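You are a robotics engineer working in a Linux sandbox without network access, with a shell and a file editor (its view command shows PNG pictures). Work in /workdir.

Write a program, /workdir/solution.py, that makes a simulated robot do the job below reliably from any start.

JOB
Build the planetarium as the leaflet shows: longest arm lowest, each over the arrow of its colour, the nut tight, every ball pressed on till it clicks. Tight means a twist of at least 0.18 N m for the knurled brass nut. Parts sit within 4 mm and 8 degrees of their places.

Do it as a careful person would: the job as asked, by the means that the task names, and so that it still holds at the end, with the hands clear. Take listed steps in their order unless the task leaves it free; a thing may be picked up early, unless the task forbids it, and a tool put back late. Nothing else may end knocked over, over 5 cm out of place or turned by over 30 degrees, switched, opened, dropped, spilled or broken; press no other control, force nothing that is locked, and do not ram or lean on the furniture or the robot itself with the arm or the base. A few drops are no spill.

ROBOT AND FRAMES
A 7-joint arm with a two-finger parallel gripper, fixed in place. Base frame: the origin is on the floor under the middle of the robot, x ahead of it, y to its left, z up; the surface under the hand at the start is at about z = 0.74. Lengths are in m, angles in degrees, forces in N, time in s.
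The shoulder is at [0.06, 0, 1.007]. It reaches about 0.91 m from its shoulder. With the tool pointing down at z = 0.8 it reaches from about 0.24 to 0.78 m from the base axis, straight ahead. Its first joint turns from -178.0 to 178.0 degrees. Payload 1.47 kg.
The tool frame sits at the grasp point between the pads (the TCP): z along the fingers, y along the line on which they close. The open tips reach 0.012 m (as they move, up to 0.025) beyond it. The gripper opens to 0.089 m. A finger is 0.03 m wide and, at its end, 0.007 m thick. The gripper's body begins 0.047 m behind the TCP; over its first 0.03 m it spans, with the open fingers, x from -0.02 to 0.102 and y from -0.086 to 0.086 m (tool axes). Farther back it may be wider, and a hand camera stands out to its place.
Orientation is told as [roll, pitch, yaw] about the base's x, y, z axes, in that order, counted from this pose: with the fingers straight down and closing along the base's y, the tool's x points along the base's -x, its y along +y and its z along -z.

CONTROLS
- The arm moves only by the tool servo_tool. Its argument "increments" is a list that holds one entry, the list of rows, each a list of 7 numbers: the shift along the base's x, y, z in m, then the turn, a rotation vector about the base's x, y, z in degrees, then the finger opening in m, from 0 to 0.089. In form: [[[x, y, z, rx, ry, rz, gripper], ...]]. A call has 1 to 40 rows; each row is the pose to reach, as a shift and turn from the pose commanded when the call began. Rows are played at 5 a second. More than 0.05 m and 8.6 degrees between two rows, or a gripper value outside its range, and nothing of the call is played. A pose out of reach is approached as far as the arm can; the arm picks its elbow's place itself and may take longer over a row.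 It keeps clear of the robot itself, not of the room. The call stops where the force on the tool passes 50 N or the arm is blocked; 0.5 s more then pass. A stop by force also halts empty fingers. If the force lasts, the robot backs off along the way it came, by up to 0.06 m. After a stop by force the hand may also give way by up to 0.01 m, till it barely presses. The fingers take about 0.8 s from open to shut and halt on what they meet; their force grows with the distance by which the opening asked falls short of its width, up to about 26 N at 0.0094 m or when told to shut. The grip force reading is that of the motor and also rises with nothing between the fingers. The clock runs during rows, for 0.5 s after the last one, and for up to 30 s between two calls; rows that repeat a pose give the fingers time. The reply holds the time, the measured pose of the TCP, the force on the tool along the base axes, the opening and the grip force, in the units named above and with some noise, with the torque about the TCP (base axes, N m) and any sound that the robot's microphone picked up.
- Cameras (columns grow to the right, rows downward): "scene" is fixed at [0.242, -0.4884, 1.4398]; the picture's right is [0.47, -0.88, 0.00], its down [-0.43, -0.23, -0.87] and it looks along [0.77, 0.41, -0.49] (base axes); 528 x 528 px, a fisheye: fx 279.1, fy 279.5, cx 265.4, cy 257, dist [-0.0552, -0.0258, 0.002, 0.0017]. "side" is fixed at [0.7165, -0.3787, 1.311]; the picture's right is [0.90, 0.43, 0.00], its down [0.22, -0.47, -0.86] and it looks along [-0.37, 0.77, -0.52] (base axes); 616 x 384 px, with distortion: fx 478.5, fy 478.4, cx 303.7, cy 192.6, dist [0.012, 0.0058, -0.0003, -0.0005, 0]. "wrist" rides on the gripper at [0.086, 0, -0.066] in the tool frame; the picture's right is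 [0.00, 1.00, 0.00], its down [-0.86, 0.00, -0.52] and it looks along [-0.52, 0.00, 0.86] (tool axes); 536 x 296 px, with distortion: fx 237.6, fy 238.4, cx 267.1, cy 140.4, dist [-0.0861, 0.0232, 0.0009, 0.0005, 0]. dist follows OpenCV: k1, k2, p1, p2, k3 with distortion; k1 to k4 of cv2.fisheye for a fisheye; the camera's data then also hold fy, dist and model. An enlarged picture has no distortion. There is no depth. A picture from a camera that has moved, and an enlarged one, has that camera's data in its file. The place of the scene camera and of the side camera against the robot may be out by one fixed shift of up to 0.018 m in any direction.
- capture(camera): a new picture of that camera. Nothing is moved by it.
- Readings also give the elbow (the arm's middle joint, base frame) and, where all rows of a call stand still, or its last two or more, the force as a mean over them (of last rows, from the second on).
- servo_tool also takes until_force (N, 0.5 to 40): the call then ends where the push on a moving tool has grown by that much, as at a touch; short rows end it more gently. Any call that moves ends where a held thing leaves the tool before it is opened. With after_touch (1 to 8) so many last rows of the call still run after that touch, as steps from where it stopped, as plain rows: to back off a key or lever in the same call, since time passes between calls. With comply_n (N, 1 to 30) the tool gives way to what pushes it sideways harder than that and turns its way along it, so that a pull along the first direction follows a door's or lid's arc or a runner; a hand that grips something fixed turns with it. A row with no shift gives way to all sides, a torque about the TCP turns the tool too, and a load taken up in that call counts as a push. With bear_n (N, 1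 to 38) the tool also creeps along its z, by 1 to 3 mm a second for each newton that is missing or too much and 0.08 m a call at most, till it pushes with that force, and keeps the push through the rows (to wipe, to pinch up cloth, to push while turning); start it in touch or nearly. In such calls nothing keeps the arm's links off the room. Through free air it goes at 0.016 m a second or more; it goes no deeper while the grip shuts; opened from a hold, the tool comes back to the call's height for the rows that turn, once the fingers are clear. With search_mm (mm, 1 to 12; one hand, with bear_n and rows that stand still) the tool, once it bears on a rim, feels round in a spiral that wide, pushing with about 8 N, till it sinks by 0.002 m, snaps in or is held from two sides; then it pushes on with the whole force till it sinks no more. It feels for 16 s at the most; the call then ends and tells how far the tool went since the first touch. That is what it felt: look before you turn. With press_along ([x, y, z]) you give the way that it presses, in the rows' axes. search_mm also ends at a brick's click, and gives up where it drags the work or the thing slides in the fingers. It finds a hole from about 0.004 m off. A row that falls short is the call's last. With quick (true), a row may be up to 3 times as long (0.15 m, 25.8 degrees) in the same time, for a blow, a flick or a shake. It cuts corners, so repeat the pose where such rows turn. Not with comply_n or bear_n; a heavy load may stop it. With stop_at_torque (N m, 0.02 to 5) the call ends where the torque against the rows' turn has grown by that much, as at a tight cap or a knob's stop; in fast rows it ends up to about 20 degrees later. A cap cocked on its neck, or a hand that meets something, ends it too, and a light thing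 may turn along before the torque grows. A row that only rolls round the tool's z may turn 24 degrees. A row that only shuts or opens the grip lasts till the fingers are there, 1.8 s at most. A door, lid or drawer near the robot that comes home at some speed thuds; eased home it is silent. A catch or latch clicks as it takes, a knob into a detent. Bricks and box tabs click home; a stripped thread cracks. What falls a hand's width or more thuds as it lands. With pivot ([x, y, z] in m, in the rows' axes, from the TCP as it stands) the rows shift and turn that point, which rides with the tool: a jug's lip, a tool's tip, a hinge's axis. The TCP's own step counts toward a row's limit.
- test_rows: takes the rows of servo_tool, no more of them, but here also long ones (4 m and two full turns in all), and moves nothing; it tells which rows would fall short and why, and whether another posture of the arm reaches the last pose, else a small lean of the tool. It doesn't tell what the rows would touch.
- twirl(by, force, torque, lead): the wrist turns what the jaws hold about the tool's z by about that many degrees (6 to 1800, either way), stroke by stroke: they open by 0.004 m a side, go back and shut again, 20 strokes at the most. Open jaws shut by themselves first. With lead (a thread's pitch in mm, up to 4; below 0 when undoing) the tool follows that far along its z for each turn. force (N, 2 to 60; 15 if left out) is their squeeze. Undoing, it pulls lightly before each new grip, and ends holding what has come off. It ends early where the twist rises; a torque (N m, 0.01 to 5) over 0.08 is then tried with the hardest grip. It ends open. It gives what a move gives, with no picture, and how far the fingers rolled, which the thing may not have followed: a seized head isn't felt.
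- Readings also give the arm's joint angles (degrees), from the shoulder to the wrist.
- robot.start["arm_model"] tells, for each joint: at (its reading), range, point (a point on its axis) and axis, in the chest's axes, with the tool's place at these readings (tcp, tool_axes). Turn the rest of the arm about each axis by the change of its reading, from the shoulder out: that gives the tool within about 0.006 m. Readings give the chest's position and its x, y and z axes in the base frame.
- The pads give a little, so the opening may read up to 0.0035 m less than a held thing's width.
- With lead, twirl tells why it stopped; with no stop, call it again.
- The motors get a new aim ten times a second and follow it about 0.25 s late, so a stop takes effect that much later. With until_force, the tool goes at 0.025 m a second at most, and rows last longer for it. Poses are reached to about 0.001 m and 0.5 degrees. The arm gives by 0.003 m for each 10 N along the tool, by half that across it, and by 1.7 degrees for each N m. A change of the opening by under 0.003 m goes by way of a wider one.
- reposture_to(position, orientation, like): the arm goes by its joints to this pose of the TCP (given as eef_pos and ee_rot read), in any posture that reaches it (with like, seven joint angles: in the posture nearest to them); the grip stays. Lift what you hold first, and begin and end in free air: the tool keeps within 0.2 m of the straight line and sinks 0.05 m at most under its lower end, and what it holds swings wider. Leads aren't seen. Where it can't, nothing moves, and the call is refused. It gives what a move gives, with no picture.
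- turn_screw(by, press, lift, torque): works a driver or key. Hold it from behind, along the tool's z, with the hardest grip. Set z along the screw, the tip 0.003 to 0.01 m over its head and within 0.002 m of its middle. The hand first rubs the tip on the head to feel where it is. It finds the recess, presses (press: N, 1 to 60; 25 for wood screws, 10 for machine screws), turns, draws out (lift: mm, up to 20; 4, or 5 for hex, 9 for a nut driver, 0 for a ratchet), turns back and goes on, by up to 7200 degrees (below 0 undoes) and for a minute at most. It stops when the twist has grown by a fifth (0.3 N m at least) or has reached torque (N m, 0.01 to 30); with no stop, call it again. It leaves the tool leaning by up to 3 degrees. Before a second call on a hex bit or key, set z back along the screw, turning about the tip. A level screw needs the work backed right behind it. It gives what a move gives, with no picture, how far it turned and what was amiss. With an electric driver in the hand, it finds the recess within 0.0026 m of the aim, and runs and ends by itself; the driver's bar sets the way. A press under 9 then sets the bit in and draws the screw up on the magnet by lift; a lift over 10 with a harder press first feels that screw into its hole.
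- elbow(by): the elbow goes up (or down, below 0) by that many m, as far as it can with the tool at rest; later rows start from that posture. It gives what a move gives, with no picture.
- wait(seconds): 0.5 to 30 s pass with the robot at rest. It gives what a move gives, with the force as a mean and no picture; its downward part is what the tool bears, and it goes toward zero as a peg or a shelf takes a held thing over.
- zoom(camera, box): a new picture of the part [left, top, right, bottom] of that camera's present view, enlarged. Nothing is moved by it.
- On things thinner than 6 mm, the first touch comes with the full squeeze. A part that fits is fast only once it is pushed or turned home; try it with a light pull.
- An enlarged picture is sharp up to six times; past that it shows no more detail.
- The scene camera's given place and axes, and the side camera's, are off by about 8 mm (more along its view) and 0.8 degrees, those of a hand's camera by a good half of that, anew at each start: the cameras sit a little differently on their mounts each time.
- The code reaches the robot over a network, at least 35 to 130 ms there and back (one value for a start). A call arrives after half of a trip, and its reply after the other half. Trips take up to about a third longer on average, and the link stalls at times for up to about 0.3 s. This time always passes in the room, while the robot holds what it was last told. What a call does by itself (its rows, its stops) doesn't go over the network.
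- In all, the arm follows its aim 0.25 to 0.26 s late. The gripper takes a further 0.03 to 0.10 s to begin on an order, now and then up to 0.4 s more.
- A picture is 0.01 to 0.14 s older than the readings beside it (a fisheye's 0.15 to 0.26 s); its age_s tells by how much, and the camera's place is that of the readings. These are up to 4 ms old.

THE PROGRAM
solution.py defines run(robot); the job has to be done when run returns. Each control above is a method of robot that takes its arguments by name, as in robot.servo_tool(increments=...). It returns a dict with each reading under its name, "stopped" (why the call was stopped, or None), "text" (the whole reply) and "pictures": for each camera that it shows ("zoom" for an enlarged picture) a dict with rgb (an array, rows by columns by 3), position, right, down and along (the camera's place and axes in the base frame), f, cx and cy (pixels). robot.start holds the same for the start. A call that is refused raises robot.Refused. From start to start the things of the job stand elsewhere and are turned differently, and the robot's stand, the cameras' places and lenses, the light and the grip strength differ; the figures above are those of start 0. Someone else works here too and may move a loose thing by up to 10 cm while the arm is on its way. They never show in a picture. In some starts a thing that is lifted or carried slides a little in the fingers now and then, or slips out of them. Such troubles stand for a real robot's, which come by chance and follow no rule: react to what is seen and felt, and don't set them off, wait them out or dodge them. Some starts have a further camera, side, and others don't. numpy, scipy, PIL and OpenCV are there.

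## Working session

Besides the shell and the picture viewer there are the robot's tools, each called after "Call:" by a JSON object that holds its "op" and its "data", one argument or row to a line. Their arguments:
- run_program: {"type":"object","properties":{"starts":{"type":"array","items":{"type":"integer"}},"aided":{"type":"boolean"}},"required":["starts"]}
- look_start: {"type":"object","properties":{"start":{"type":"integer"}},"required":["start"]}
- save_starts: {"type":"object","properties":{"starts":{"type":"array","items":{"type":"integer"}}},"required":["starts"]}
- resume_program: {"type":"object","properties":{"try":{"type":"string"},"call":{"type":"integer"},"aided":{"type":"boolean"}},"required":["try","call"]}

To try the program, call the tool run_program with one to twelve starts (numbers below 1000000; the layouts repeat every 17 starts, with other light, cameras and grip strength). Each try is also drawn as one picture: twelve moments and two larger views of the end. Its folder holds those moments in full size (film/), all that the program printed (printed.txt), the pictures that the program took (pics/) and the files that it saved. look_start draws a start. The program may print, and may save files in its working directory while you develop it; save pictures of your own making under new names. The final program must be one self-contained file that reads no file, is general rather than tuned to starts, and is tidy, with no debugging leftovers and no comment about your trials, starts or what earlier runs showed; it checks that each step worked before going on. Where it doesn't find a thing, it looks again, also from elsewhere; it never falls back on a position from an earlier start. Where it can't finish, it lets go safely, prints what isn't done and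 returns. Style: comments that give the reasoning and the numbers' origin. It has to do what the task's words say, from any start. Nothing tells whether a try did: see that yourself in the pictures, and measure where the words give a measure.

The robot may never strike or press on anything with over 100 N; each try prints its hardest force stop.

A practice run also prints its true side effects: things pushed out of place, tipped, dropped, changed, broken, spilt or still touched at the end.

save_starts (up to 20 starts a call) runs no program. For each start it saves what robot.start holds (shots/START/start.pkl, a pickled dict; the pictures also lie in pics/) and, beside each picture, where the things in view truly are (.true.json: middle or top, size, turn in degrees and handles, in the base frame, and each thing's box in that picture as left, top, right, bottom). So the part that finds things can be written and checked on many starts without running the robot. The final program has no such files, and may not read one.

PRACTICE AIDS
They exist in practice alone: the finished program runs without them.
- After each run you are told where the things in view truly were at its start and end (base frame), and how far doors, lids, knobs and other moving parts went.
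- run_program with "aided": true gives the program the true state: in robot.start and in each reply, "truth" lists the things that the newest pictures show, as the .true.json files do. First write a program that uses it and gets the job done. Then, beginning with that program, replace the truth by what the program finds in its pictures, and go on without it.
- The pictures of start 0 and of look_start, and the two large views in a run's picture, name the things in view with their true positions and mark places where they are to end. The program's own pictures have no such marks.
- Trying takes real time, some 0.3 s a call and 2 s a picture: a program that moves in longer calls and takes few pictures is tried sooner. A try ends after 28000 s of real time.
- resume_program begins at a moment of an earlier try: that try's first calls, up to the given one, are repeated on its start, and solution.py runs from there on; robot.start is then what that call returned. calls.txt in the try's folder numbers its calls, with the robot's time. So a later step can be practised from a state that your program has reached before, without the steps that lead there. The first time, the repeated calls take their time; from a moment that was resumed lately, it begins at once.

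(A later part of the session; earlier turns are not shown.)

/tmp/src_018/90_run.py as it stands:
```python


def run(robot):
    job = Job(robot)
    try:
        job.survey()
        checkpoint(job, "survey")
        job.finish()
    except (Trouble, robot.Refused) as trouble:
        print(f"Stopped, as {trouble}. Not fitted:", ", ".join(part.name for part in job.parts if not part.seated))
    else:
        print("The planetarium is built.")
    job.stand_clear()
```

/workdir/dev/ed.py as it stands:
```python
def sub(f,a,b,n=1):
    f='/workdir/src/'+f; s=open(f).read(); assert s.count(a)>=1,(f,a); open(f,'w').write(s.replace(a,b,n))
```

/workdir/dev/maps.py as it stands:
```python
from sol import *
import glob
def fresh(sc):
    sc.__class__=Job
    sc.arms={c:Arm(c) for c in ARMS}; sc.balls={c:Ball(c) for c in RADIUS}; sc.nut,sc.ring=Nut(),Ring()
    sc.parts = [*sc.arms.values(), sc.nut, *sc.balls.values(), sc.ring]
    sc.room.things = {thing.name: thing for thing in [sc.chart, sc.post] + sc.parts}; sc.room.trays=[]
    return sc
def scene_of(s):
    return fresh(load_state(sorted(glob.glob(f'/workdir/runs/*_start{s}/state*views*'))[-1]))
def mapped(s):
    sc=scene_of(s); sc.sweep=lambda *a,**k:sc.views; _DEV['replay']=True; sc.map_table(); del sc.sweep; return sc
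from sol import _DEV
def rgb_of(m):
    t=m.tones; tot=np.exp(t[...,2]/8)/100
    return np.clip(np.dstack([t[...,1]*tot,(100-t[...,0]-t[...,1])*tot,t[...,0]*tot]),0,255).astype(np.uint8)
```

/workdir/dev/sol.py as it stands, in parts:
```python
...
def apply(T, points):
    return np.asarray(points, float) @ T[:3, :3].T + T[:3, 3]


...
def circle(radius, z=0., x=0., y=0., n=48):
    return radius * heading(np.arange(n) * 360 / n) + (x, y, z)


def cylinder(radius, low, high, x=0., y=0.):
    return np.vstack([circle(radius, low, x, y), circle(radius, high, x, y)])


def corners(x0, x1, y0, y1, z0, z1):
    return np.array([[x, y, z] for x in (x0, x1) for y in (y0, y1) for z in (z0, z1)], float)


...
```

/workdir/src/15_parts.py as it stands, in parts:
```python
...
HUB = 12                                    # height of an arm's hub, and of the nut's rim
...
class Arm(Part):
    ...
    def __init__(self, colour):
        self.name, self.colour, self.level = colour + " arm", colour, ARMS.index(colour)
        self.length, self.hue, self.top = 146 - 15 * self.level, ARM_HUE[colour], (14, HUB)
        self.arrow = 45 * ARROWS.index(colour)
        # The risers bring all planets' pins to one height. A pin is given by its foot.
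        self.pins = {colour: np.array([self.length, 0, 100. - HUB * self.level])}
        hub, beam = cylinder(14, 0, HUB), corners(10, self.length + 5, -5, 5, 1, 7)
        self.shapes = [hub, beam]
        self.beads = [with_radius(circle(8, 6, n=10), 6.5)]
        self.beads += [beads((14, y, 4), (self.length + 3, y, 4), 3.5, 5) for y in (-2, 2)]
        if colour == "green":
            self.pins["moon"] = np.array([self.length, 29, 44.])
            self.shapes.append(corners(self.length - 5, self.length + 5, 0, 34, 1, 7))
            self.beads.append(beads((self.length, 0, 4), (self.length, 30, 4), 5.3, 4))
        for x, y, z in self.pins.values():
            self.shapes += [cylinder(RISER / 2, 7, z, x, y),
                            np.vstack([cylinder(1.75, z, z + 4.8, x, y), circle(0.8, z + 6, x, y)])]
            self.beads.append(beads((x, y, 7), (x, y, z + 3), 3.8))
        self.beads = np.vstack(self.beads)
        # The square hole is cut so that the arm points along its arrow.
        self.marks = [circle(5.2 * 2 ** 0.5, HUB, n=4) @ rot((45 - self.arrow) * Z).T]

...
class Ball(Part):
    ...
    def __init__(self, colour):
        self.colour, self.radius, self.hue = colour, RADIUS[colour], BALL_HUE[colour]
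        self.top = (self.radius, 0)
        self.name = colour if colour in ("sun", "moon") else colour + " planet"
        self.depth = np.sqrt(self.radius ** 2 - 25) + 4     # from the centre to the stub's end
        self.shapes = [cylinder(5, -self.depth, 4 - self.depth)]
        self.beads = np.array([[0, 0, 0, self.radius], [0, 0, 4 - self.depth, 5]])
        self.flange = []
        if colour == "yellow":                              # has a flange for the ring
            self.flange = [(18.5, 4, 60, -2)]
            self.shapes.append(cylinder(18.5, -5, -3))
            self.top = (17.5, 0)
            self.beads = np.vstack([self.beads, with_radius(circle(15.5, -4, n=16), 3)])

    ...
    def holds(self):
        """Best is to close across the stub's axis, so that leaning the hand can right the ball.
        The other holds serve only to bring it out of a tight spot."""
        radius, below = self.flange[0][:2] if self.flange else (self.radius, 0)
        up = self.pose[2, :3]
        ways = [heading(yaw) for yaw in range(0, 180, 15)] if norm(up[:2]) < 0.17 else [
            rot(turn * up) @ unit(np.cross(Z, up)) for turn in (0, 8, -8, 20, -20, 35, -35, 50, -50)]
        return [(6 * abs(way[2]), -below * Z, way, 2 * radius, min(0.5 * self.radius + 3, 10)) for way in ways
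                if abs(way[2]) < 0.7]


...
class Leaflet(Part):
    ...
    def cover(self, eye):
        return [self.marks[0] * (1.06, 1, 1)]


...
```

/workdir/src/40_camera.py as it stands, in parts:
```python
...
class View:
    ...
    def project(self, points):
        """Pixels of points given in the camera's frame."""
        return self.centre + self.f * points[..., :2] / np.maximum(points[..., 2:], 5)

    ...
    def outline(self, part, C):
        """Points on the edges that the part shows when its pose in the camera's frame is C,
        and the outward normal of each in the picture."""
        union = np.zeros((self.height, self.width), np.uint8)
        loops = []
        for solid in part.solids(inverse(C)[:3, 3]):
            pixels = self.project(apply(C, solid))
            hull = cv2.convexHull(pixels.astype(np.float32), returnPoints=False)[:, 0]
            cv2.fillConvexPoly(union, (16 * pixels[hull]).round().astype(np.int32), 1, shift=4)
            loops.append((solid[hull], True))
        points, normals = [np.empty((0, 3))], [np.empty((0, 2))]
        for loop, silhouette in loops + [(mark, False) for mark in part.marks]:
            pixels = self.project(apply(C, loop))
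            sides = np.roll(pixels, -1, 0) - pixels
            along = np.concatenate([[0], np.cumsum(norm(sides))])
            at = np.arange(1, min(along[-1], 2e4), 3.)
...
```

```bash
cd /workdir; cat src/60_grasp.py
```

```text
# ------------------------------------------------------------------ choosing a grip

class Grasp:
    """A tool pose that takes a part where it is so wide, and what speaks against it.
    The fingers come down on it from rise mm higher, and go up as far with it."""

    def __init__(self, cost, tool, width):
        self.cost, self.tool, self.width = cost, tool, width
        self.opening, self.rise = OPEN, 42


def approach(tool, rise, back):
    """Poses on the way out from a tool pose: straight up, then back along the fingers."""
    path = [shifted(tool, h * Z) for h in np.linspace(0, rise, int(rise / 14) + 2)]
    return path + [shifted(path[-1], -d * tool[:3, 2]) for d in (back / 2, back) if back]


class Planner(Lookout):
    """Chooses grips and the poses in which parts are brought to their places."""

    def seat(self, part):
        """The part's pose in the finished model; for a round part, any turn about z will do."""
        if isinstance(part, Arm):
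            return self.chart.pose @ pose(rot(part.arrow * Z), (COLLAR + HUB * part.level) * Z)
        if isinstance(part, Nut):
            return self.chart.pose @ pose(place=(COLLAR + HUB * len(ARMS)) * Z)
        if isinstance(part, Ring):
            return pose(place=self.seat(self.balls["yellow"])[:3, 3] - 3 * Z)
        carrier = self.carrier(part)
        T = carrier.pose if carrier.seated else self.seat(carrier)
        return pose(place=apply(T, carrier.pins[part.colour]) + part.depth * Z)

    def rise(self, part):
        """How far over its seat a part is clear of what it goes on."""
        if isinstance(part, Arm):
            return POST_TOP - COLLAR - HUB * part.level
        return 20 if isinstance(part, Ring) else 8.5 if isinstance(part, Nut) else 6

    def pinch(self, cost, point, R, width, deep, asides, floor):
        """Grips with the tool's axes R that have the point on the pads: deep mm from their
        tips, or less (down to 2) where the tips would come within 1.2 mm of the ground
        or the floor given, and so many mm aside from their middle line. The best two are given."""
        reach = finger_reach(width)
        tips = np.array([(x, side * (width / 2 + y), 0) for x in np.linspace(-16, 16, 5)
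                         for y in (0, 5, 10, 14) for side in (-1, 1)])
        points = point + (tips + [[(-aside, 0, deep)] for aside in asides]) @ R.T
        lacks = np.maximum(0, (np.maximum(self.room.ground(points), floor) + 1.2 - points[..., 2]).max(1)) / -R[2, 2]
        found = [Grasp(cost + abs(aside) / 15 + 3 * lack / deep, pose(R, point - R @ (aside, 0, reach - deep + lack)), width)
                 for aside, lack in zip(asides, lacks) if deep - lack >= 2]
        return sorted(found, key=lambda grasp: grasp.cost)[:2]

    def grasps(self, part):
        """The ways to take a part as it lies: each of its holds, with either finger
        on either side and the hand leaning one way or the other."""
        found = []
        for cost, point, closing, width, deep in part.holds():
            closing = part.pose[:3, :3] @ closing
            if abs(closing[2]) > 0.5:
                continue
            # On the riser of an upright arm, the tips stay over the beam.
            floor = part.pose[2, 3] + 7.5 if width == RISER and tilt_of(part.pose) < 20 else 0
            for y in (closing, -closing):
                z = unit(y[2] * y - Z)
                for lean in (0, 10, -10, 20, -20, 30, -30, 40, -40, 48, -48) if isinstance(part, Ball) else (
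                        0, 15, -15, 33, -33, 40, -40, 48, -48):
                    R = np.column_stack([np.cross(y, z), y, z]) @ rot(lean * Y)
                    found += self.pinch(cost + abs(lean) / 60 + 3 * abs(y[2]), apply(part.pose, point), R, width, deep,
                                        (0, 5, -5, 10, -10) if lean else (0,), floor)[:1 + isinstance(part, Ball)]
        return found

    def rate(self, tools, width, rise, back, skip):
        """For tool poses at which the fingers close or open: a cost (infinite where it
        can't be done, there or on the approach) and the opening to use."""
        room, chain = self.room, self.hand.chain
        paths = [approach(tool, rise, back) for tool in tools]
        joints, ok = chain.solve([path[0] for path in paths])
        over, ok_over = chain.solve([shifted(path[-1], 15 * Z) for path in paths], joints)
        ok &= ok_over
        costs, openings = np.full(len(tools), np.inf), np.zeros(len(tools))
        strain = np.maximum(chain.strain(joints), chain.strain(over))
        for i in np.nonzero(ok)[0]:
            path = paths[i]
            shut = room.clearance(path, width, skip, tips=12, horizon=12).min()
            if shut < 1.5 or room.arm_clearance(joints[i])[0] < 10:
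                continue
            for spare in (7, 4):
                wide = min(width + 2 * spare, OPEN)
                least = min(shut, room.clearance(path, wide, skip, tips=12, horizon=12).min())
                cost = strain[i] + (12 - least) ** 2 / 25 + (7 - spare) / 6
                if least >= 1.5 and cost < costs[i]:
                    costs[i], openings[i] = cost, wide
                if least >= 12:
                    break
        return costs, openings

    def placings(self, part, grip, width):
        """(cost, seat, opening) of the best way to bring a part held like this to its seat."""
        seat = self.seat(part)
        seats = [seat] if isinstance(part, Arm) else [seat @ pose(rot(spin * Z)) for spin in range(0, 360, 15)]
        tools = [T @ inverse(grip) for T in seats]
        lean = np.degrees(np.arcsin(np.clip(tools[0][2, 0], -1, 1)))
        # The nut is turned about the tool's axis, so it has to sit on that axis.
        off_axis = isinstance(part, Nut) and (tools[0][2, 2] > -0.997 or abs(grip[0, 3]) > 2)
        out_of_sight = not -25 < grip[0, 3] < 60 or abs(grip[1, 3]) > 20
        if off_axis or out_of_sight or tools[0][2, 2] > -0.6 or abs(tools[0][2, 1]) > 0.3:
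            return np.inf, seat, OPEN
        costs, openings = self.rate(tools, width, self.rise(part) + 4, 24, [part.name])
        if isinstance(part, Ball):
            # The camera sees the stub under a ball only if the hand leans to its side.
            costs += max(0, lean + 20) / 8 + max(0, -30 - lean) / 15
            hovering = [approach(tool, self.rise(part) + 4, 24)[-1] for tool in tools]
            costs += 4 * self.hidden(hovering, [apply(T, grip[:3, 3]) for T in hovering], part.radius + 6, [part.name])
            costs += 3 * self.hidden(hovering, [seat[:3, 3] - part.depth * Z] * len(tools), 8, [part.name, self.carrier(part).name])
        else:
            # A flat part's place in the hand is best seen from above, and an arm
            # held by its beam pivots if the hub catches on the post.
            costs += max(0, -lean) / 10 + 7 * (width < 20) + 7 * (width == RISER)
        best = costs.argmin()
        return costs[best], seats[best], openings[best]

    def picks(self, part):
        """The grips for which the hand has room where the part lies, the best first."""
        options = self.grasps(part)
        for width in {grasp.width for grasp in options}:
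            group = [grasp for grasp in options if grasp.width == width]
            costs, openings = self.rate([grasp.tool for grasp in group], width, 6, 0, [part.name])
            for grasp, cost, opening in zip(group, costs, openings):
                grasp.cost, grasp.opening = grasp.cost + cost, opening
        # The hand must also keep off the part's own riser and beam.
        rest = [name for name in self.room.things if name != part.name]
        options = [grasp for grasp in options if np.isfinite(grasp.cost) and (
            not isinstance(part, Arm) or self.room.clearance(grasp.tool, grasp.opening, rest, tips=12)[0] > 0.8)]
        for grasp in options:
            load = moved(inverse(grasp.tool) @ part.pose, part.beads)
            rooms = self.room.clearance([shifted(grasp.tool, up * Z) for up in (6, 18, 30, 42, 65, 90)],
                                        grasp.opening, [part.name], load, 12, 12)
            least = rooms[1:].min()
            grasp.rise = 42 if least > min(rooms[0], 3) else 6
            grasp.cost += (12 - max(least, 0)) ** 2 / 40
        return sorted(options, key=lambda grasp: grasp.cost)

    def passable(self, part, grasp):
        """Whether the open hand has a way to the grip, and a way from it with the part."""
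        room, T, hover = self.room, part.pose, shifted(grasp.tool, grasp.rise * Z)
        if not self.hand.chain.solve(hover)[1][0] or room.way_out(hover, grasp.opening, None) is None:
            return False
        part.pose = None
        way = room.way_out(hover, grasp.width, moved(inverse(grasp.tool) @ T, part.beads))
        part.pose = T
        return way is not None

    def plan(self, part, picks):
        """The cheapest grip that serves both to take the part and to seat it, and its cost."""
        best, known, blocked = (np.inf, None), {}, 0
        for grasp in picks:
            if grasp.cost >= best[0] or blocked > 8:
                break
            grip = inverse(grasp.tool) @ part.pose
            # Grips that differ only by a turn about a round part's axis are seated alike.
            key = id(grasp) if isinstance(part, Arm) else (*np.round(grip[:3, 2] * 12), round(grip[0, 3] / 4))
            if key not in known:
                known[key] = self.placings(part, grip, grasp.width)[0]
            if grasp.cost + known[key] < best[0]:
                if self.passable(part, grasp):
                    best = grasp.cost + known[key], grasp
                else:
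                    blocked += 1
        return best

    def fenced_in(self, part):
        """Whether the parts that are fitted before it will leave the hand little room to take it."""
        earlier = {other: other.pose for other in self.parts[:self.parts.index(part)]}
        for other in earlier:
            other.pose = self.seat(other)
        model = np.vstack([other.spheres() for other in earlier])
        nearest = norm(part.spheres()[:, None, :2] - model[:, :2]).min()
        fenced = nearest < 110 and not any(grasp.cost < 4 and grasp.rise > 6 for grasp in self.picks(part))
        log("fenced", part.name, nearest, fenced)
        for other, T in earlier.items():
            other.pose = T
        return fenced

    def any_grip(self, part, picks):
        """The best grip for moving the part; if it is not upright, one in which a lean rights it most."""
        up = part.pose[:3, 2]
        picks = sorted(picks, key=lambda g: g.cost + angle_between(g.tool[:3, 2], -up) / 12 + 8 * abs(g.tool[:3, 1] @ up))
        return next((grasp for grasp in picks[:25] if self.passable(part, grasp)), None)

    def rests(self, part, spot):
        """(cost, pose) for ways to let go of the held part at a spot, the best upright.
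        One that can't be righted in this grip is brought nearer to it."""
        found = []
        upright = np.degrees(np.arctan2(part.grip[0, 2], -part.grip[2, 2]))
        for lean in [upright] if abs(upright) < 35 else [*range(-50, 51, 10)] + [upright] * int(abs(upright) < 52):
            R = pointing_down(0, lean) @ part.grip[:3, :3]
            if tilt_of(R) < 9:
                R = swing(R[:, 2], Z) @ R
            height = part.height(R)
            # A ball that is neither upright nor on its side would topple when let go.
            fall = (height - part.radius) * (tilt_of(R) > 1) if isinstance(part, Ball) else 0
            found += [(tilt_of(R) / 12 + fall, pose(rot(yaw * Z) @ R, spot + height * Z)) for yaw in range(0, 360, 30)]
        return found

    def parking(self, part, width):
        """The pose at which to set the held part down for a better grip, and the opening there."""
        room = self.room
        spheres = np.vstack([room.spheres()] + [moved(self.seat(arm), arm.beads) for arm in self.arms.values()])
        free = np.array([(norm(spheres[:, :2] - spot[:2]) - spheres[:, 3]).min() for spot in self.spots])
        out = norm((self.spots - self.hand.chain.shoulder)[:, :2])
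        costs = (np.abs(out - 500) / 100) ** 2 + np.maximum(0, 110 - free) / 25 + norm(self.spots - self.hand.pose[:3, 3]) / 400
        best, weighed = (np.inf, None, None), 0
        while costs.min() < best[0] - 3 and weighed < 8:
            spot, spot_cost = self.spots[costs.argmin()], costs.min()
            costs[norm(self.spots - spot) < 40] = np.inf
            rests = [(cost, T) for cost, T in self.rests(part, spot) if self.level(moved(T, part.beads), spot)]
            if not rests:
                continue
            tools = [T @ inverse(part.grip) for _, T in rests]
            rated, openings = self.rate(tools, width, 27, 0, [])
            # The fingertips must stay off the ground.
            rated += np.where(room.clearance(tools, width, horizon=1) < 0.3, np.inf, [cost for cost, _ in rests])
            for i in np.argsort(rated)[:2]:
                if spot_cost + rated[i] < best[0] - 3:
                    part.pose = rests[i][1]
                    total = spot_cost + rated[i] + min(self.plan(part, self.picks(part))[0], 12)
                    part.pose, weighed = None, weighed + 1
                    log("parking", spot, spot_cost, rated[i], total, tilt_of(rests[i][1]))
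                    if total < best[0]:
                        best = total, rests[i][1], openings[i]
        return best[1:]

    def level(self, spheres, spot):
        """Whether spheres lie over free table or tray of the spot's height."""
        others = self.room.spheres()
        return ((self.room.ground(spheres[:, :3] + circle(10, n=4)[:, None]) == spot[2]).all()
                and norm(spheres[:, None, :2] - self.spots[:, :2]).min(1).max() < 35
                and (norm(spheres[:, None, :3] - others[:, :3]) - others[:, 3] - spheres[:, 3:]).min() > 12)
```

```bash
cd /workdir; cat src/70_job.py src/90_run.py; cat build.py; cat dev/harness.py
```

```text
# ------------------------------------------------------------------ taking and setting down

class Handler(Planner):

    def go(self, goal, opening=None, rest=2):
        if not self.room.travel(goal, opening, rest):
            raise Trouble("the hand did not get there")

    def lower(self, goal, force, step=5, **options):
        """Down until the goal is reached or the push has grown by force. How many mm are missing."""
        self.hand.line(goal, step, until_force=force, rest=2, **options)
        log("  lower", self.hand.pose[:3, 3] - goal[:3, 3], self.hand.force)
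        return self.hand.pose[2, 3] - goal[2, 3]

    def back_off(self, height, opening=None, back=0):
        """Open the fingers, if asked, then go straight up and back along them."""
        hand = self.hand
        if opening is not None:
            hand.grip(opening)
        top = shifted(hand.aim, height * Z)
        return hand.play(paced(hand.aim, top, 16) + paced(top, shifted(top, -back * top[:3, 2]), 16))

    def holding(self):
        """The pads give by up to 3.5 mm; empty fingers close by 10 mm or more."""
        return -6 < self.hand.gap - self.width < 2.5

    def take(self, part, grasp, views):
        hand = self.hand
        before = part.pose
        self.go(shifted(grasp.tool, grasp.rise * Z), grasp.opening)
        close = self.picture(part)
        if not (self.confirm(part, [close], 4) and self.confirm(part, views + [close])):
            raise Trouble("it is no longer there")
        tool = part.pose @ inverse(before) @ grasp.tool if isinstance(part, Arm) else shifted(grasp.tool, (part.pose - before)[:3, 3])
        tool[:3, :3] = swing(tool[:3, 2], grasp.tool[:3, 2]) @ tool[:3, :3]
        over = shifted(tool, min(grasp.rise, 22) * Z)
        hand.line(over, 12, rest=2)
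        hand.settle(over, 0.8)
        if self.lower(tool, 5) > 3:
            hand.line(over, 12)
            raise Trouble("the fingers met something on the way down")
        hand.settle(tool, 0.5, 3)
        log("  at grasp", hand.pose[:3, 3] - tool[:3, 3], hand.force)
        hand.grip(max(grasp.width - 12, 0))
        log("  shut", hand.gap, hand.force)
        self.width = grasp.width
        if not self.holding():
            self.back_off(grasp.rise, grasp.opening)
            raise Trouble("the fingers did not close on it")
        grip = inverse(hand.pose) @ part.pose
        # The fingers have drawn it to their middle.
        grip[1, 3] = (inverse(tool) @ part.pose)[1, 3]
        self.hold(part, grip)
        if not (self.back_off(grasp.rise) and self.holding()):
            raise Trouble("it did not come up")

    def set_down(self, part):
        hand = self.hand
        self.measure_grip(part)
        T, opening = self.parking(part, self.width)
        if T is None:
            raise Trouble("there is no place to set it down")
        tool = T @ inverse(part.grip)
        self.go(shifted(tool, 30 * Z))
        hand.line(shifted(tool, 5 * Z), 12)
        self.lower(shifted(tool, -3 * Z), 2.5, step=1)
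        self.unhold(part)
        self.back_off(42, opening)

    def feel(self, part):
        """If the fingers have lost the part, it is sought where it will have fallen."""
        self.hand.wait(1)
        if part.grip is not None and not self.holding():
            self.unhold(part)
            place = part.pose[:3, 3]
            if norm((place - self.seat(part)[:3, 3])[:2]) < 4:      # it may have dropped into its place
                self.back_off(30, self.width + 8)
                if not isinstance(part, (Ball, Nut)) and self.check(part):
                    return
            part.pose, part.merit = self.lying(part, place, bearing(part.pose[:3, 0])), 0.

    def move_aside(self, part):
        views = self.find(part)
        grasp = self.any_grip(part, self.picks(part))
        if grasp is not None:
            self.take(part, grasp, views)
            self.set_down(part)

    def fetch(self, part):
        """Take the part in a grip that can seat it, by way of other grips if need be."""
        for regrips in range(5):
            views = self.find(part)
            picks = self.picks(part)
            cost, grasp = self.plan(part, picks)
            direct = grasp is not None and cost < picks[0].cost + (12 if isinstance(part, Arm) else 8) + 3 * regrips
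            if not direct:
                grasp = self.any_grip(part, picks)
            if grasp is None:
                raise Trouble("there is no room for the fingers round it")
            log("plan", part.name, direct, cost, grasp.cost, grasp.width, grasp.opening, grasp.rise, (inverse(grasp.tool) @ part.pose)[:3, 3], "lean", np.degrees(np.arcsin(grasp.tool[2, 0])))
            self.take(part, grasp, views)
            if direct:
                return
            self.set_down(part)
        raise Trouble("no grip was found that could seat it")


# ------------------------------------------------------------------ the job

class Job(Handler):

    def survey(self):
        for _ in range(3):
            self.find_chart()
            if self.calibrate():
                self.map_table()
                return self.watch_model()
        raise Trouble("the camera could not be measured on the star chart")

    def present(self, part):
        """Bring the held part just over its seat, measuring both on the way.
        Returns the tool pose that seats it, and the opening that will let it go."""
        hand, rise = self.hand, self.rise(part) + 4
        for _ in range(3):
            cost, seat, opening = self.placings(part, part.grip, self.width)
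            if not np.isfinite(cost):
                self.set_down(part)
                raise Trouble("it can't be seated in this grip")
            planned, before = seat @ inverse(part.grip), self.seat(part)
            hover = approach(planned, rise, 24)[-1]
            self.go(hover, rest=3)
            if not self.measure_grip(part):
                raise Trouble("it is not seen in the hand")
            if not self.measure_model(part):
                self.watch_model()
                # If it is where it was, it was only hidden from here.
                if apart(self.seat(part), before)[0] > 2:
                    continue
                self.go(hover, rest=3)
            now = self.seat(part)
            tool = (now if isinstance(part, Arm) else pose(seat[:3, :3], now[:3, 3])) @ inverse(part.grip)
            distance, angle = apart(tool, planned)
            # The way down was checked for the planned pose only.
            if distance < 7 and angle < (3 if isinstance(part, Nut) else 8):
                hand.line(shifted(tool, rise * Z), 8, rest=2)
                hand.settle(shifted(tool, rise * Z), 0.35)
                log("  over seat", hand.pose[:3, 3] - tool[:3, 3], apart(hand.pose, tool)[1])
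                return tool, opening
        raise Trouble("it does not keep still in the hand")

    def withdraw(self, part, tool):
        """Lift a part that did not go home off its post or pin again, yielding sideways."""
        top = shifted(self.hand.aim, (tool[2, 3] + self.rise(part) + 6 - self.hand.aim[2, 3]) * Z)
        self.hand.line(top, 5, comply_n=2, until_force=12)

    def leave(self, part, opening):
        """Let go of a part on its seat, draw back and see that it stayed there."""
        self.unhold(part)
        self.back_off(self.rise(part) + 4, opening, 24)
        if not self.check(part):
            raise Trouble("it did not stay in its place")

    def check(self, part):
        """Whether the part is seen in its place: well within the 4 mm and 8 degrees allowed."""
        self.measure_chart()
        seat = self.seat(part)
        part.pose, part.oriented = seat, True
        for attempt in range(2):
            if attempt:
                self.look_down_on(seat[:3, 3], part.top[0], [part.name, "post"], 230)
            sigma = (0.4, 0.4, 2, 1, 1, 2) if isinstance(part, Arm) else (1, 1, 2, 3, 3, 0.01)
            T, share = fit(part, seat, [self.picture(part)], sigma, 2.5, self.others(part), seat[:3, :3])
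            distance, angle = apart(T, seat)
            log("check", part.name, share, (inverse(seat) @ T)[:3, 3], rotvec(seat[:3, :3].T @ T[:3, :3]))
            if share > (0.25 if attempt else 0.5) and distance < 3 and angle < 6:
                part.pose, part.seated = T if isinstance(part, Arm) else seat, True
                return True
        return False

    def rub(self, part, radius, twist):
        """Circle a part that has caught on a rim, in a widening spiral and with a push of only
        3 N, which doesn't drag the base along, so that it sinks where the hole is."""
        T = self.hand.aim @ part.grip
        steps = np.arange(1, 37)
        places = T[:3, 3] + radius * (steps[:, None] / 36) ** 0.6 * heading(50. * steps)
        turns = rot(twist * (np.sin(1.9 * steps) * np.minimum(1, steps / 12))[:, None] * Z) @ T[:3, :3]
        self.hand.play([pose(R, place) @ inverse(part.grip) for R, place in zip(turns, places)],
                       rest=0, bear_n=3, press_along=[0, 0, -1])
        log("  rubbed", (self.hand.pose @ part.grip - T)[:3, 3], self.hand.force)

    def thread(self, arm):
        """The hole has 0.2 mm of play a side, so the hand lets the post guide it. An arm caught on
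        the post's shoulder is 8 mm or more too high; one that is nearer has slid in the fingers."""
        hand = self.hand
        tool, opening = self.present(arm)
        for attempt in range(3):
            if attempt:
                self.rub(arm, 1.5, 2.5)
                hand.line(pose(tool[:3, :3], hand.aim[:3, 3]))
            missing = self.lower(shifted(hand.aim, (tool[2, 3] - 4 - hand.aim[2, 3]) * Z), 6, comply_n=1.5) - 4
            if not self.holding():
                raise Trouble("it slipped out of the fingers")
            if missing < 6:
                return self.leave(arm, opening)
        self.withdraw(arm, tool)
        raise Trouble("it stuck on the post")

    def screw(self, nut):
        """Set the nut on the stud and turn it till the twist is half as much again as is asked for.
        The stud stands 8.5 mm over the arms and takes some six turns; a call makes up to three."""
        hand = self.hand
        tool, _ = self.present(nut)
        if not 5 < self.lower(shifted(tool, 4 * Z), 3, step=1.5) + 4 < 10.5:
            self.withdraw(nut, tool)
            raise Trouble("it did not meet the stud")
        hold = (hand.pose - hand.pose @ nut.grip)[2, 3]
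        self.unhold(nut)
        for _ in range(8):
            hand.twirl(by=1080, lead=1.25, torque=0.27)
            tight = "torque" in hand.stopped
            self.measure_chart()
            seat = self.seat(nut)
            guess = shifted(seat, np.clip(hand.pose[2, 3] - hold - 0.5 - seat[2, 3], 0, 9) * Z)
            nut.pose, share = fit(nut, guess, [self.picture(nut, 20)], (0.3, 0.3, 3, 0.1, 0.1, 0.01), 3, self.others(nut))
            height = nut.pose[2, 3] - seat[2, 3]
            log("twirled", hand.pose[:3, 3] - tool[:3, 3], hand.gap, "nut", height, share)
            if share < 0.5:
                break
            if tight and height < 1.5:
                self.back_off(40)
                nut.pose, nut.seated = seat, True
                return
            if tight:       # it binds before it is down: ease it
                hand.twirl(by=-150, lead=-1.25)
            hand.line(pose(swing(hand.pose[:3, 2], -Z) @ hand.pose[:3, :3], seat[:3, 3] + (height + hold) * Z), 5)
        self.back_off(40, 44)
        raise Trouble("it did not screw down")

    def press(self, ball):
        """A ball snaps on at some 3 N. Rows of 1 mm keep the push from overshooting much."""
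        hand = self.hand
        tool, opening = self.present(ball)
        hand.heard = ""
        missing = self.lower(shifted(tool, -7 * Z), 8, step=1) - 7
        if not hand.heard_snap() and missing > 1.5 and self.holding():
            self.rub(ball, 2, 0)
        if not hand.heard_snap() and hand.pose[2, 3] - tool[2, 3] < 3:
            self.lower(shifted(hand.aim, -9 * Z), 14, step=1)
        if not hand.heard_snap():
            self.withdraw(ball, tool)
            raise Trouble("it did not click")
        self.leave(ball, opening)

    def lay(self, ring):
        """The planet's round top centres the ring, which has 0.5 mm of play a side."""
        tool, opening = self.present(ring)
        if self.lower(shifted(tool, -1.5 * Z), 3, step=2, comply_n=1) > 1.5 + 5:
            self.withdraw(ring, tool)
            raise Trouble("it did not go over the planet")
        self.leave(ring, opening)

    def fit_on(self, part):
        """Fetch and seat a part. After any trouble, go on from what the fingers and the camera tell."""
        action = {Arm: self.thread, Nut: self.screw, Ball: self.press, Ring: self.lay}[type(part)]
        for attempt in range(9):
            try:
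                if part.grip is not None and attempt % 3 == 0:
                    self.set_down(part)
                if part.grip is None:
                    self.fetch(part)
                    checkpoint(self, "held " + part.name)
                action(part)
                checkpoint(self, part.name)
                return
            except (Trouble, self.hand.robot.Refused) as trouble:
                print(f"{part.name}: {trouble}")
                log("TROUBLE", part.name, trouble)
                self.feel(part)
                checkpoint(self, "trouble " + part.name)
                if part.seated:
                    return
                if part.pose is None and part.grip is None:
                    break
        raise Trouble(f"the {part.name} could not be fitted")

    def clear_site(self):
        """Parts that the growing model would fence in are moved aside while there is room."""
        for part in self.parts[1:]:
            if part.pose is not None and self.fenced_in(part):
                try:
                    self.move_aside(part)
                except (Trouble, self.hand.robot.Refused) as trouble:
                    print(f"{part.name}: {trouble}")
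                    log("TROUBLE", part.name, trouble)
                    self.feel(part)
                    if part.grip is not None:
                        self.set_down(part)

    def finish(self):
        for part in self.parts:
            if not part.seated:
                self.fit_on(part)

    def stand_clear(self):
        """Put down whatever is held, and take the hand up and away from the model."""
        for part in self.parts:
            if part.grip is not None:
                try:
                    self.set_down(part)
                except (Trouble, self.hand.robot.Refused) as trouble:
                    print(f"{part.name}: still in the hand, as {trouble}")
        self.room.travel(self.overhead(self.azimuth(self.hand.pose[:3, 3]), height=430))


def run(robot):
    job = Job(robot)
    try:
        job.survey()
        checkpoint(job, "survey")
        job.clear_site()
        checkpoint(job, "cleared")
        job.finish()
    except (Trouble, robot.Refused) as trouble:
        print(f"Stopped, as {trouble}. Not fitted:", ", ".join(part.name for part in job.parts if not part.seated))
    else:
        print("The planetarium is built.")
    job.stand_clear()
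#!/usr/bin/env python3
"""build.py [final] [resume=state.pkl] [tail=file.py]"""
import glob,sys,ast,re
opt=dict((a.split('=')+[1])[:2] for a in sys.argv[1:])
src=''.join(open(f).read() for f in sorted(glob.glob('/workdir/src/*.py')))
if 'final' in opt:
    lines=src.split('\n'); drop=set()
    for n in ast.walk(ast.parse(src)):
        if isinstance(n,ast.Expr) and isinstance(n.value,ast.Call) and getattr(n.value.func,'id','') in('log','checkpoint','keep'):
            drop|=set(range(n.lineno-1,n.end_lineno))
    src='\n'.join(l for i,l in enumerate(lines) if i not in drop)
    src=re.sub(r'\n{4,}','\n\n\n',src).rstrip()+'\n'
else:
    r=sorted(glob.glob('/workdir/runs/'+opt['resume']))[0] if 'resume' in opt else None
    src+='\nRESUME=%r\n'%r+'def resume(job): job.finish()\n'
    if 'tail' in opt: src+=open(opt['tail']).read()
    src+=open('/workdir/dev/harness.py').read()
    open('/workdir/dev/sol.py','w').write(src)
    if r: print(r)
compile(src,'solution.py','exec')
if 'offline' not in opt: open('/workdir/solution.py','w').write(src)

# ====================== dev harness (never in the final build)
import pickle as _pk, time as _time, os as _os, traceback as _tb, sys as _sys, io as _io
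np.set_printoptions(precision=2, suppress=True, linewidth=200)
_DEV = dict(n=0, out=None, clock=0, t0=_time.time())
def log(*a):
    f = _DEV['out'] or _sys.stdout
    print('[%d %.0fs]' % (_DEV['n'], _DEV['clock']), *[round(float(x), 2) if isinstance(x, (float, np.floating)) else x for x in a], file=f, flush=True)
class _P(_pk.Pickler):
    def persistent_id(self, o):
        if isinstance(o, _Proxy): return ('robot',)
        if isinstance(o, type) and globals().get(o.__name__) is o and o.__module__ == _P.__module__: return ('cls', o.__name__)
    def reducer_override(self, o):
        if isinstance(o, Part) or (type(o).__module__ == _P.__module__ and not isinstance(o, type) and not callable(o)):
            return (_mk_new(), (type(o),), o.__dict__)
        return NotImplemented
def _mk_new():
    import copyreg
    return copyreg._reconstructor if False else object.__new__
def load_state(path, robot=None):
    class U(_pk.Unpickler):
        def persistent_load(self, p): return robot if p[0] == 'robot' else globals()[p[1]]
    return U(open(path, 'rb')).load()
def checkpoint(job, name):
    if _DEV.get('replay'): return
    with open('state_%04d_%s.pkl' % (_DEV['n'], name.replace(' ', '_')), 'wb') as f: _P(f).dump(job)
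def keep(job, views):
    if _DEV.get('replay'): return
    job.views = views; checkpoint(job, 'views'); del job.views
class _Proxy:
    def __init__(s, robot):
        s._r = robot; s.start = robot.start; s.Refused = robot.Refused; s._f = open('log.pkl', 'wb'); s._w('start', {}, robot.start)
    def _w(s, name, k, d):
        if isinstance(d, dict) and 'pictures' in d:
            d = dict(d, pictures={c: dict(p, rgb=cv2.imencode('.png', p['rgb'], [cv2.IMWRITE_PNG_COMPRESSION, 1])[1]) for c, p in d['pictures'].items()})
        _pk.dump((_DEV['n'], name, k, d), s._f); s._f.flush()
    def __getattr__(s, name):
        if name.startswith('_'): raise AttributeError(name)
        def call(**k):
            try: d = getattr(s._r, name)(**k)
            except s.Refused as e:
                log('REFUSED', name, e); s._w(name, k, str(e)); raise
            _DEV['n'] += 1; _DEV['clock'] = d.get('clock', _DEV['clock']); s._w(name, k, d)
            if 'eef_pos' in d:
                extra = [l for l in d['text'].split('\n') if l.split(':')[0] not in ('clock','eef_pos','ee_rot','force','mean force','ft_torque','finger_gap','grip_force','joint angles','elbow','chest position','chest axes',"joints allow a turn about the tool's z of")]
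                if extra: log('  <%s>' % name, ' '.join(extra)[:330])
            return d
        return call
def read_log(path):
    f = open(path, 'rb')
    while True:
        try: n, name, k, d = _pk.load(f)
        except EOFError: return
        if isinstance(d, dict):
            for p in d.get('pictures', {}).values(): p['rgb'] = cv2.imdecode(p['rgb'], 1)
        yield n, name, k, d
class Replay(_Proxy):
    class Refused(Exception): pass
    class End(BaseException): pass
    def __init__(s, folder, after=0):
        s._it = read_log(folder + '/log.pkl'); n, _, _, s.start = next(s._it); _DEV['replay'] = True
        while n < after: n = next(s._it)[0]
        _DEV['n'] = n; s._peek = None
    def __getattr__(s, name):
        if name.startswith('_'): raise AttributeError(name)
        def call(**k):
            while True:
                item = s._peek or next(s._it, None); s._peek = None
                if item is None: raise s.End()
                n, nm, _, d = item
                if nm == name: break
                if name == 'test_rows': s._peek = item; return dict(text='', stopped=None)
                if name != 'zoom' and nm == 'zoom': log('replay: no', name, 'here'); s._peek = item; return s._last
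                log('replay: skipping', nm, 'for', name)
                if isinstance(d, dict) and 'eef_pos' in d: s._last = d
            _DEV['n'] = n
            if isinstance(d, str): raise s.Refused(d)
            if 'eef_pos' in d: s._last = d; _DEV['clock'] = d['clock']
            return d
        return call
_plain_run = run
def run(robot):
    _DEV['out'] = open('out.txt', 'w')
    if RESUME: _DEV['n'] = int(_os.path.basename(RESUME).split('_')[1])
    p = _Proxy(robot)
    try:
        if RESUME: resume(load_state(RESUME, p))
        else: _plain_run(p)
    except Exception:
        log(_tb.format_exc()); print(_tb.format_exc()[-700:])
    log('end; real', _time.time() - _DEV['t0'])
```

```bash
cd /workdir; nproc; free -g | head -2; for r in runs/022_*; do echo $r; tail -1 $r/out.txt; stat -c '%y' $r/out.txt; done; cat dev/fake.py; cat dev/ed.py dev/hv.py dev/lg.sh
```

```text
2
               total        used        free      shared  buff/cache   available
Mem:               3           0           3           0           0           3
runs/022_start36
[982 1780s] end; real 4501.76
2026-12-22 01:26:21.918077797 +0000
runs/022_start44
[452 918s] end; real 1817.75
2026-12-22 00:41:41.021985401 +0000
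runs/022_start45
[539 1065s] end; real 2193.13
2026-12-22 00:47:17.525996999 +0000
runs/022_start49
[834 1518s] end; real 3693.34
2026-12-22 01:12:18.138048716 +0000
runs/022_start60
[563 879s] end; real 1917.32
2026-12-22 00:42:42.025987504 +0000
runs/022_start81
[261 581s] end; real 1235.31
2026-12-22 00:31:18.049963931 +0000
"""Kinematic stand-in: the whole job with perfect sight, to test planning and routing."""
from maps import *
import sol,sys,time,traceback,os
from scipy.spatial.transform import Rotation
class Fake:
    class Refused(Exception): pass
    def __init__(s,job): s.j=job; s.T=job.hand.pose.copy(); s.q=job.hand.joints.copy(); s.gap=job.hand.gap; s.t=0; s.carry=[]; s.width=0
    def reply(s,text=''):
        ee=Rotation.from_matrix(s.T[:3,:3]@pointing_down(0)).as_euler('xyz',degrees=True)
        return {'ee_rot':ee,'eef_pos':s.T[:3,3]/1000,'joint angles':s.q,'finger_gap':s.gap/1000,'force':[0,0,0],'stopped':None,'text':text+' heard: snap'}
    def step(s,T,q):
        ch=s.j.hand.chain; lo,hi=ch.low.copy(),ch.high.copy(); ch.low=lo-9; ch.high=hi+9
        r=ch.solve(T,q); ch.low,ch.high=lo,hi; return r[0][0],r[1][0]
    def poses(s,inc): 
        A=s.j.hand.aim
        return [pose(rot(np.array(r[3:6]))@A[:3,:3],A[:3,3]+1000*np.array(r[:3])) for r in inc[0]]
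    def test_rows(s,increments):
        q=s.q
        for T in s.poses(increments):
            q,ok=s.step(T,q)
            if not ok: return {'text':'would fall short'}
        return {'text':''}
    def servo_tool(s,increments,**k):
        P=s.poses(increments); prev=s.j.hand.aim
        assert len(P)<=40
        for T in P:
            d,a=apart(prev,T); assert d<50 and a<8.6,(d,a); prev=T
            s.t+=.2
            if s.j.room.load is not None: s.carry.append((T[2,3]-s.j.room.table))
        for T in P[::-4][::-1]:
            s.q,ok=s.step(T,s.q)
        if not ok: print('   OUT OF REACH',T[:3,3])
        s.T=T; s.gap=max(1000*increments[0][-1][6],s.width); s.t+=.5
        return s.reply()
    def reposture_to(s,position,orientation,like):
        s.T=pose(Rotation.from_euler('xyz',orientation,degrees=True).as_matrix()@pointing_down(0),1000*np.array(position)); s.q=np.array(like); s.t+=3
        if s.j.room.load is not None: s.carry+= [s.T[2,3]-s.j.room.table]*15
        return s.reply()
    def wait(s,seconds): return s.reply()
    def twirl(s,**k): r=s.reply(); r['stopped']='torque'; return r
class Blind(Job):
    def find(self,part):
        if self.look_down_on(part.pose[:3,3],part.top[0],[part.name]) is None: print('   NO VIEW',part.name)
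        return []
    def picture(self,*a): return 1
    def confirm(self,*a): return True
    def take(self,part,grasp,views):
        self.hand.robot.width=grasp.width; super().take(part,grasp,views); self.hand.robot.width=grasp.width
    def unhold(self,part):
        super().unhold(part); self.hand.robot.width=0
        if not isinstance(part,Nut): part.pose=shifted(part.pose,3*Z)
    def measure_grip(self,part): return True
    def measure_model(self,part): return True
    def measure_chart(self,*a): return True
    def check(self,part): part.pose,part.seated=self.seat(part),True; return True
    def screw(self,nut):
        self.present(nut); self.unhold(nut); self.back_off(40,44); self.check(nut)
def blind(s):
    j=mapped(s); j.hand.heard=""; j.__class__=Blind; j.hand.robot=Fake(j); j.camera.frame=lambda *a:1
    return j
if __name__=='__main__':
    for s in map(int,sys.argv[1:]):
        sol.log=lambda *a:None
        j=blind(s); t0=time.time(); plans=[]
        def lg(*a):
            if a[0]=='plan' and not a[2]: plans.append(a[1])
            if str(a[0]).startswith(('no ','TROUBLE','  ways')+(('parking','plan') if os.environ.get('V') else ())): print('  ',*a,flush=True)
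        sol.log=lg; print('==',s,flush=True)
        try:
            j.clear_site(); j.finish(); j.stand_clear()
        except Exception: print(traceback.format_exc()[-600:])
        c=np.array(j.hand.robot.carry)
        print('  regrasps',plans,'sim %.0f real %.0f carry %.0fs, height pct'%(j.hand.robot.t,time.time()-t0,len(c)/5),np.percentile(c,[25,50,75,95]),flush=True)
def sub(f,a,b,n=1):
    f='/workdir/src/'+f; s=open(f).read(); assert s.count(a)>=1,(f,a); open(f,'w').write(s.replace(a,b,n))
from sol import *
import sol,glob,pickle,os,sys
def state(run,n):
    f=[f for f in sorted(glob.glob(f'/workdir/runs/{run}/state*')) if int(f.split('state_')[1][:4])<=n]
    return load_state(f[-1])
def views_of(run,ns,job):
    f=open(f'/workdir/runs/{run}/log.pkl','rb'); out={}; gap=89
    while True:
        try: n,name,k,d=pickle.load(f)
        except EOFError: break
        if isinstance(d,dict) and 'finger_gap' in d: gap=1000*d['finger_gap']
        if n in ns and name=='zoom':
            p=d['pictures']['zoom']; p['rgb']=cv2.imdecode(p['rgb'],1); out[n]=View(job.camera,p); out[n].gap=gap
        if n>max(ns): break
    return [out[n] for n in ns if n in out]
#!/bin/bash
# lg.sh RUN FROM TO [maxlines]
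awk -v a=$2 -v b=$3 '{n=substr($1,2)+0; if(substr($1,1,1)!="[" || (n>=a && n<=b)) print}' /workdir/runs/$1/out.txt | grep -v -e ' cand ' -e reposture -e 'at grasp' -e 'fingers rolled' | sed 's/; the commanded pose.*//; s/the force on the tool changed by as much as was asked/force/; s/<servo_tool> //; s/  */ /g; s/\[ /[/g; s/ \]/]/g' | cut -c1-${5:-200} | head -${4:-60}
```

```bash
cd /workdir; grep -h -e twirled -e '<twirl>' runs/022_*/out.txt | cut -c1-330 | head -24; echo; grep -h ' check ' runs/022_*/out.txt | awk '{print $4,$5,$6}' | sort -k3 -n | head -14; grep -h TROUBLE runs/022_*/out.txt | cut -d' ' -f3- | sort | uniq -c
```

```text
[362 664s]   <twirl> fingers rolled: 1080.0 strokes: 7
[364 664s] twirled [-0.35 -0.19  5.57] 43.8 nut 4.17 0.94
[366 727s]   <twirl> fingers rolled: 1010.0 strokes: 7
[368 727s] twirled [-0.45 -0.19  0.67] 43.8 nut 1.22 0.84
[370 753s]   <twirl> fingers rolled: 133.0 strokes: 3 stopped: the twist at the wrist rose to the torque asked for
[372 753s] twirled [-0.25  0.21  0.07] 43.8 nut 0.56 1.0
[328 565s]   <twirl> fingers rolled: 1060.0 strokes: 7
[330 565s] twirled [ 0.32 -0.41  4.96] 45.4 nut 4.31 0.92
[332 626s]   <twirl> fingers rolled: 890.0 strokes: 6
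[334 626s] twirled [0.52 0.09 1.26] 44.0 nut 1.34 1.0
[336 662s]   <twirl> fingers rolled: 259.0 strokes: 4 stopped: the twist at the wrist rose to the torque asked for
[338 662s] twirled [0.42 0.19 1.06] 44.0 nut 0.71 0.99
[348 612s]   <twirl> fingers rolled: 1040.0 strokes: 7
[350 612s] twirled [ 0.25 -0.01  4.33] 44.1 nut 4.55 0.88
[352 673s]   <twirl> fingers rolled: 900.0 strokes: 6
[354 673s] twirled [-0.75 -0.91  0.03] 44.1 nut 1.49 0.82
[356 708s]   <twirl> fingers rolled: 260.0 strokes: 4 stopped: the twist at the wrist rose to the torque asked for
[358 708s] twirled [ 0.65 -0.71 -0.47] 43.2 nut 0.79 0.97
[405 669s]   <twirl> fingers rolled: 1050.0 strokes: 7
[407 669s] twirled [-0.15 -0.14  4.38] 44.0 nut 4.33 0.96
[409 730s]   <twirl> fingers rolled: 900.0 strokes: 6
[411 730s] twirled [ 0.05 -0.14  1.48] 44.0 nut 1.43 0.96
[413 765s]   <twirl> fingers rolled: 234.0 strokes: 4 stopped: the twist at the wrist rose to the torque asked for
[415 765s] twirled [0.35 0.26 2.38] 44.0 nut 0.57 0.96

moon 0.94 [0.28
moon 1.0 [
ring 0.93 [0.29
ring 0.98 [
sun 0.93 [-0.05
sun 0.97 [
sun 0.97 [-0.14
red arm 0.75
green arm 0.76
red arm 0.76
blue arm 0.78
green arm 0.78
white arm 0.8
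green arm 0.81
      3 TROUBLE blue arm it can't be seated in this grip
      1 TROUBLE blue arm it is no longer there
      1 TROUBLE blue arm it is not seen in the hand
      1 TROUBLE green arm it is no longer there
      1 TROUBLE moon it did not click
      2 TROUBLE moon it is not seen in the hand
      1 TROUBLE nut it did not come up
      1 TROUBLE nut it did not screw down
      1 TROUBLE nut the star chart was not found
      6 TROUBLE nut there is no place to set it down
      7 TROUBLE nut there is no room for the fingers round it
      3 TROUBLE orange planet the hand did not get there
      9 TROUBLE red planet the hand did not get there
      9 TROUBLE sun the fingers met something on the way down
      9 TROUBLE teal arm the hand did not get there
      8 TROUBLE yellow planet it did not click
```

```bash
cd /workdir; dev/lg.sh 022_start60 330 380 50 170; grep -h ' check ' runs/022_*/out.txt | sed 's/^[^c]*check //' | grep -v arm | sed 's/ planet//' | sort -k2 -n | head -8
```

```text
[332 516s] confirm nut 1.0 [353.98 61.29 742.02] [0.31 -0.69 0.72] [0.01 0. -0.]
[332 516s] confirm nut 0.96 [353.81 61.53 741.89] [-0.17 0.24 -0.13] [-0.01 -0. 0.]
[334 519s] lower [0.39 -0.53 0.43] [-0.17 -0.19 0.22]
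[336 522s] shut 28.4 [-0.09 0.08 0.54]
[341 532s] grip nut 0.98 [0.58 0.03 25.77] [0.04 0.03 0.36] [-0.02 -0.24 -0.] 28.4
[342 532s] chart 0.99 [580.04 56.84 740.43] [0.12 -0.06 0.] [-0. -0. 0.02]
[346 537s] over seat [-0.16 -0.07 12.21] 0.4
[347 538s] stopped in row 5: force
[347 538s] lower [-0.06 0.03 4.21] [0.2 0.7 -0.3]
[349 601s] chart 1.0 [580.17 57.11 740.44] [0.13 0.27 0.] [0. 0. -0.02]
[350 601s] twirled [0.04 1.13 4.71] 43.9 nut 4.53 0.97
[353 664s] chart 1.0 [580.15 57.02 740.43] [-0.01 -0.09 -0.] [-0. -0. -0.01]
[354 664s] twirled [0.34 0.83 2.01] 43.9 nut 1.51 0.0
[356 667s] TROUBLE nut it did not screw down
[360 672s] review []
[361 672s] confirm nut 0.96 [580.07 57.49 872.01] [-0.08 0.47 0.07] [-0. 0. -0.]
[361 672s] plan nut True 3.99 1.69 30 44.0 42 [-0. 0. 25.87] lean 0.0
[364 683s] confirm nut 0.96 [580.15 56.98 872.23] [0.09 -0.52 0.23] [-0. -0. 0.]
[364 683s] confirm nut 0.95 [579.97 57.34 872.59] [-0.19 0.36 0.36] [-0.01 -0. 0.]
[367 688s] lower [0.63 0.26 0.14] [0.05 0.21 -0.04]
[369 691s] shut 29.4 [-1.22 0.95 0.4]
[373 697s] grip nut 0.96 [-0.45 -0.01 28.82] [0.06 -0.01 2.7] [0.02 -0.31 -0.] 28.4
[374 697s] chart 0.13 [577.47 55.69 740.43] [-2.68 -1.33 -0.] [0. 0. 0.37]
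[374 697s] chart 0.19 [585.05 63.07 740.43] [4.89 6.05 0.] [0. -0. 0.22]
[378 700s] chart 0.19 [579.37 53.8 740.43] [-0.78 -3.22 0.] [0. -0. -0.16]
[378 700s] chart 0.23 [582.21 48.86 740.43] [2.05 -8.16 0.] [-0. 0. -0.19]
yellow 0.87 [0.38 0.15 0.14] [-0.98 -2.92 -0.  ]
yellow 0.88 [-0.35  0.26 -0.01] [ 1.04 -1.73  0.  ]
orange 0.89 [-0.09 -0.43 -0.2 ] [-0.19 -0.08  0.  ]
brown 0.92 [-0.47  0.16  0.72] [-0.38  0.14  0.  ]
ring 0.93 [0.29 0.15 2.05] [-0.26 -0.08 -0.  ]
sun 0.93 [-0.05 -0.16 -0.11] [-0.03 -0.01 -0.  ]
brown 0.94 [-0.13  0.07  0.08] [-0.12  0.    0.  ]
moon 0.94 [0.28 0.26 0.17] [ 0.02 -0.13  0.  ]
```

```bash
cd /workdir/dev; cp -r ../src ../src_022; cat > e1.py <<'EOF'
from ed import sub
# 1 leaflet tiles, beam pieces
sub('15_parts.py','''        return [self.marks[0] * (1.06, 1, 1)]
''','''        """In tiles, since a solid hides all that is farther than its nearest corner."""
        tile = np.array([0 * X, 62 * X, 62 * X + 50 * self.slope, 50 * self.slope])
        return [tile + x * X + up * self.slope for x in range(-217, 217, 62) for up in range(0, 300, 50)]
''')
sub('15_parts.py','''        hub, beam = cylinder(14, 0, HUB), corners(10, self.length + 5, -5, 5, 1, 7)
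        self.shapes = [hub, beam]
''','''        # The beam comes in pieces, so that one which passes behind the camera can be left out.
        self.shapes = [cylinder(14, 0, HUB)]
        self.shapes += [corners(x, min(x + 62, self.length + 5), -5, 5, 1, 7) for x in range(10, self.length, 55)]
''')
sub('40_camera.py','''            pixels = self.project(apply(C, solid))
            hull =''','''            if apply(C, solid)[:, 2].min() < 10:
                continue
            pixels = self.project(apply(C, solid))
            hull =''')
sub('60_grasp.py','max(0, -lean) / 10 + 7','max(0, -lean) / 6 + 7')
# 8 flange
sub('15_parts.py','''            self.flange = [(18.5, 4, 60, -2)]
            self.shapes.append(cylinder(18.5, -5, -3))
''','''            self.flange = [(18.5, 3.1)]
            self.shapes.append(cylinder(18.5, -4.3, -2))
''')
sub('15_parts.py','circle(15.5, -4, n=16)','circle(15.5, -3.1, n=16)')
sub('15_parts.py','self.flange[0][:2] if','self.flange[0] if')
EOF
python3 e1.py; grep -n "flange" ../src/*.py; grep -h "  shut" ../runs/022_*/out.txt | sed 's/.*\[//; s/\]//' | awk '{m=sqrt($1*$1+$2*$2+$3*$3); print m}' | sort -n | tail -8
```

```text
../src/15_parts.py:151:        self.flange = []
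../src/15_parts.py:152:        if colour == "yellow":                              # has a flange for the ring
../src/15_parts.py:153:            self.flange = [(18.5, 3.1)]
../src/15_parts.py:169:        radius, below = self.flange[0] if self.flange else (self.radius, 0)
../src/40_camera.py:233:        for radius, out, n, faces in [(5, ball.depth, 24, 0), (2.2, ball.depth, 12, 0.3)] + ball.flange:
0.457493
0.489183
0.5002
0.553263
0.56116
0.678012
1.59715
2.04088
```

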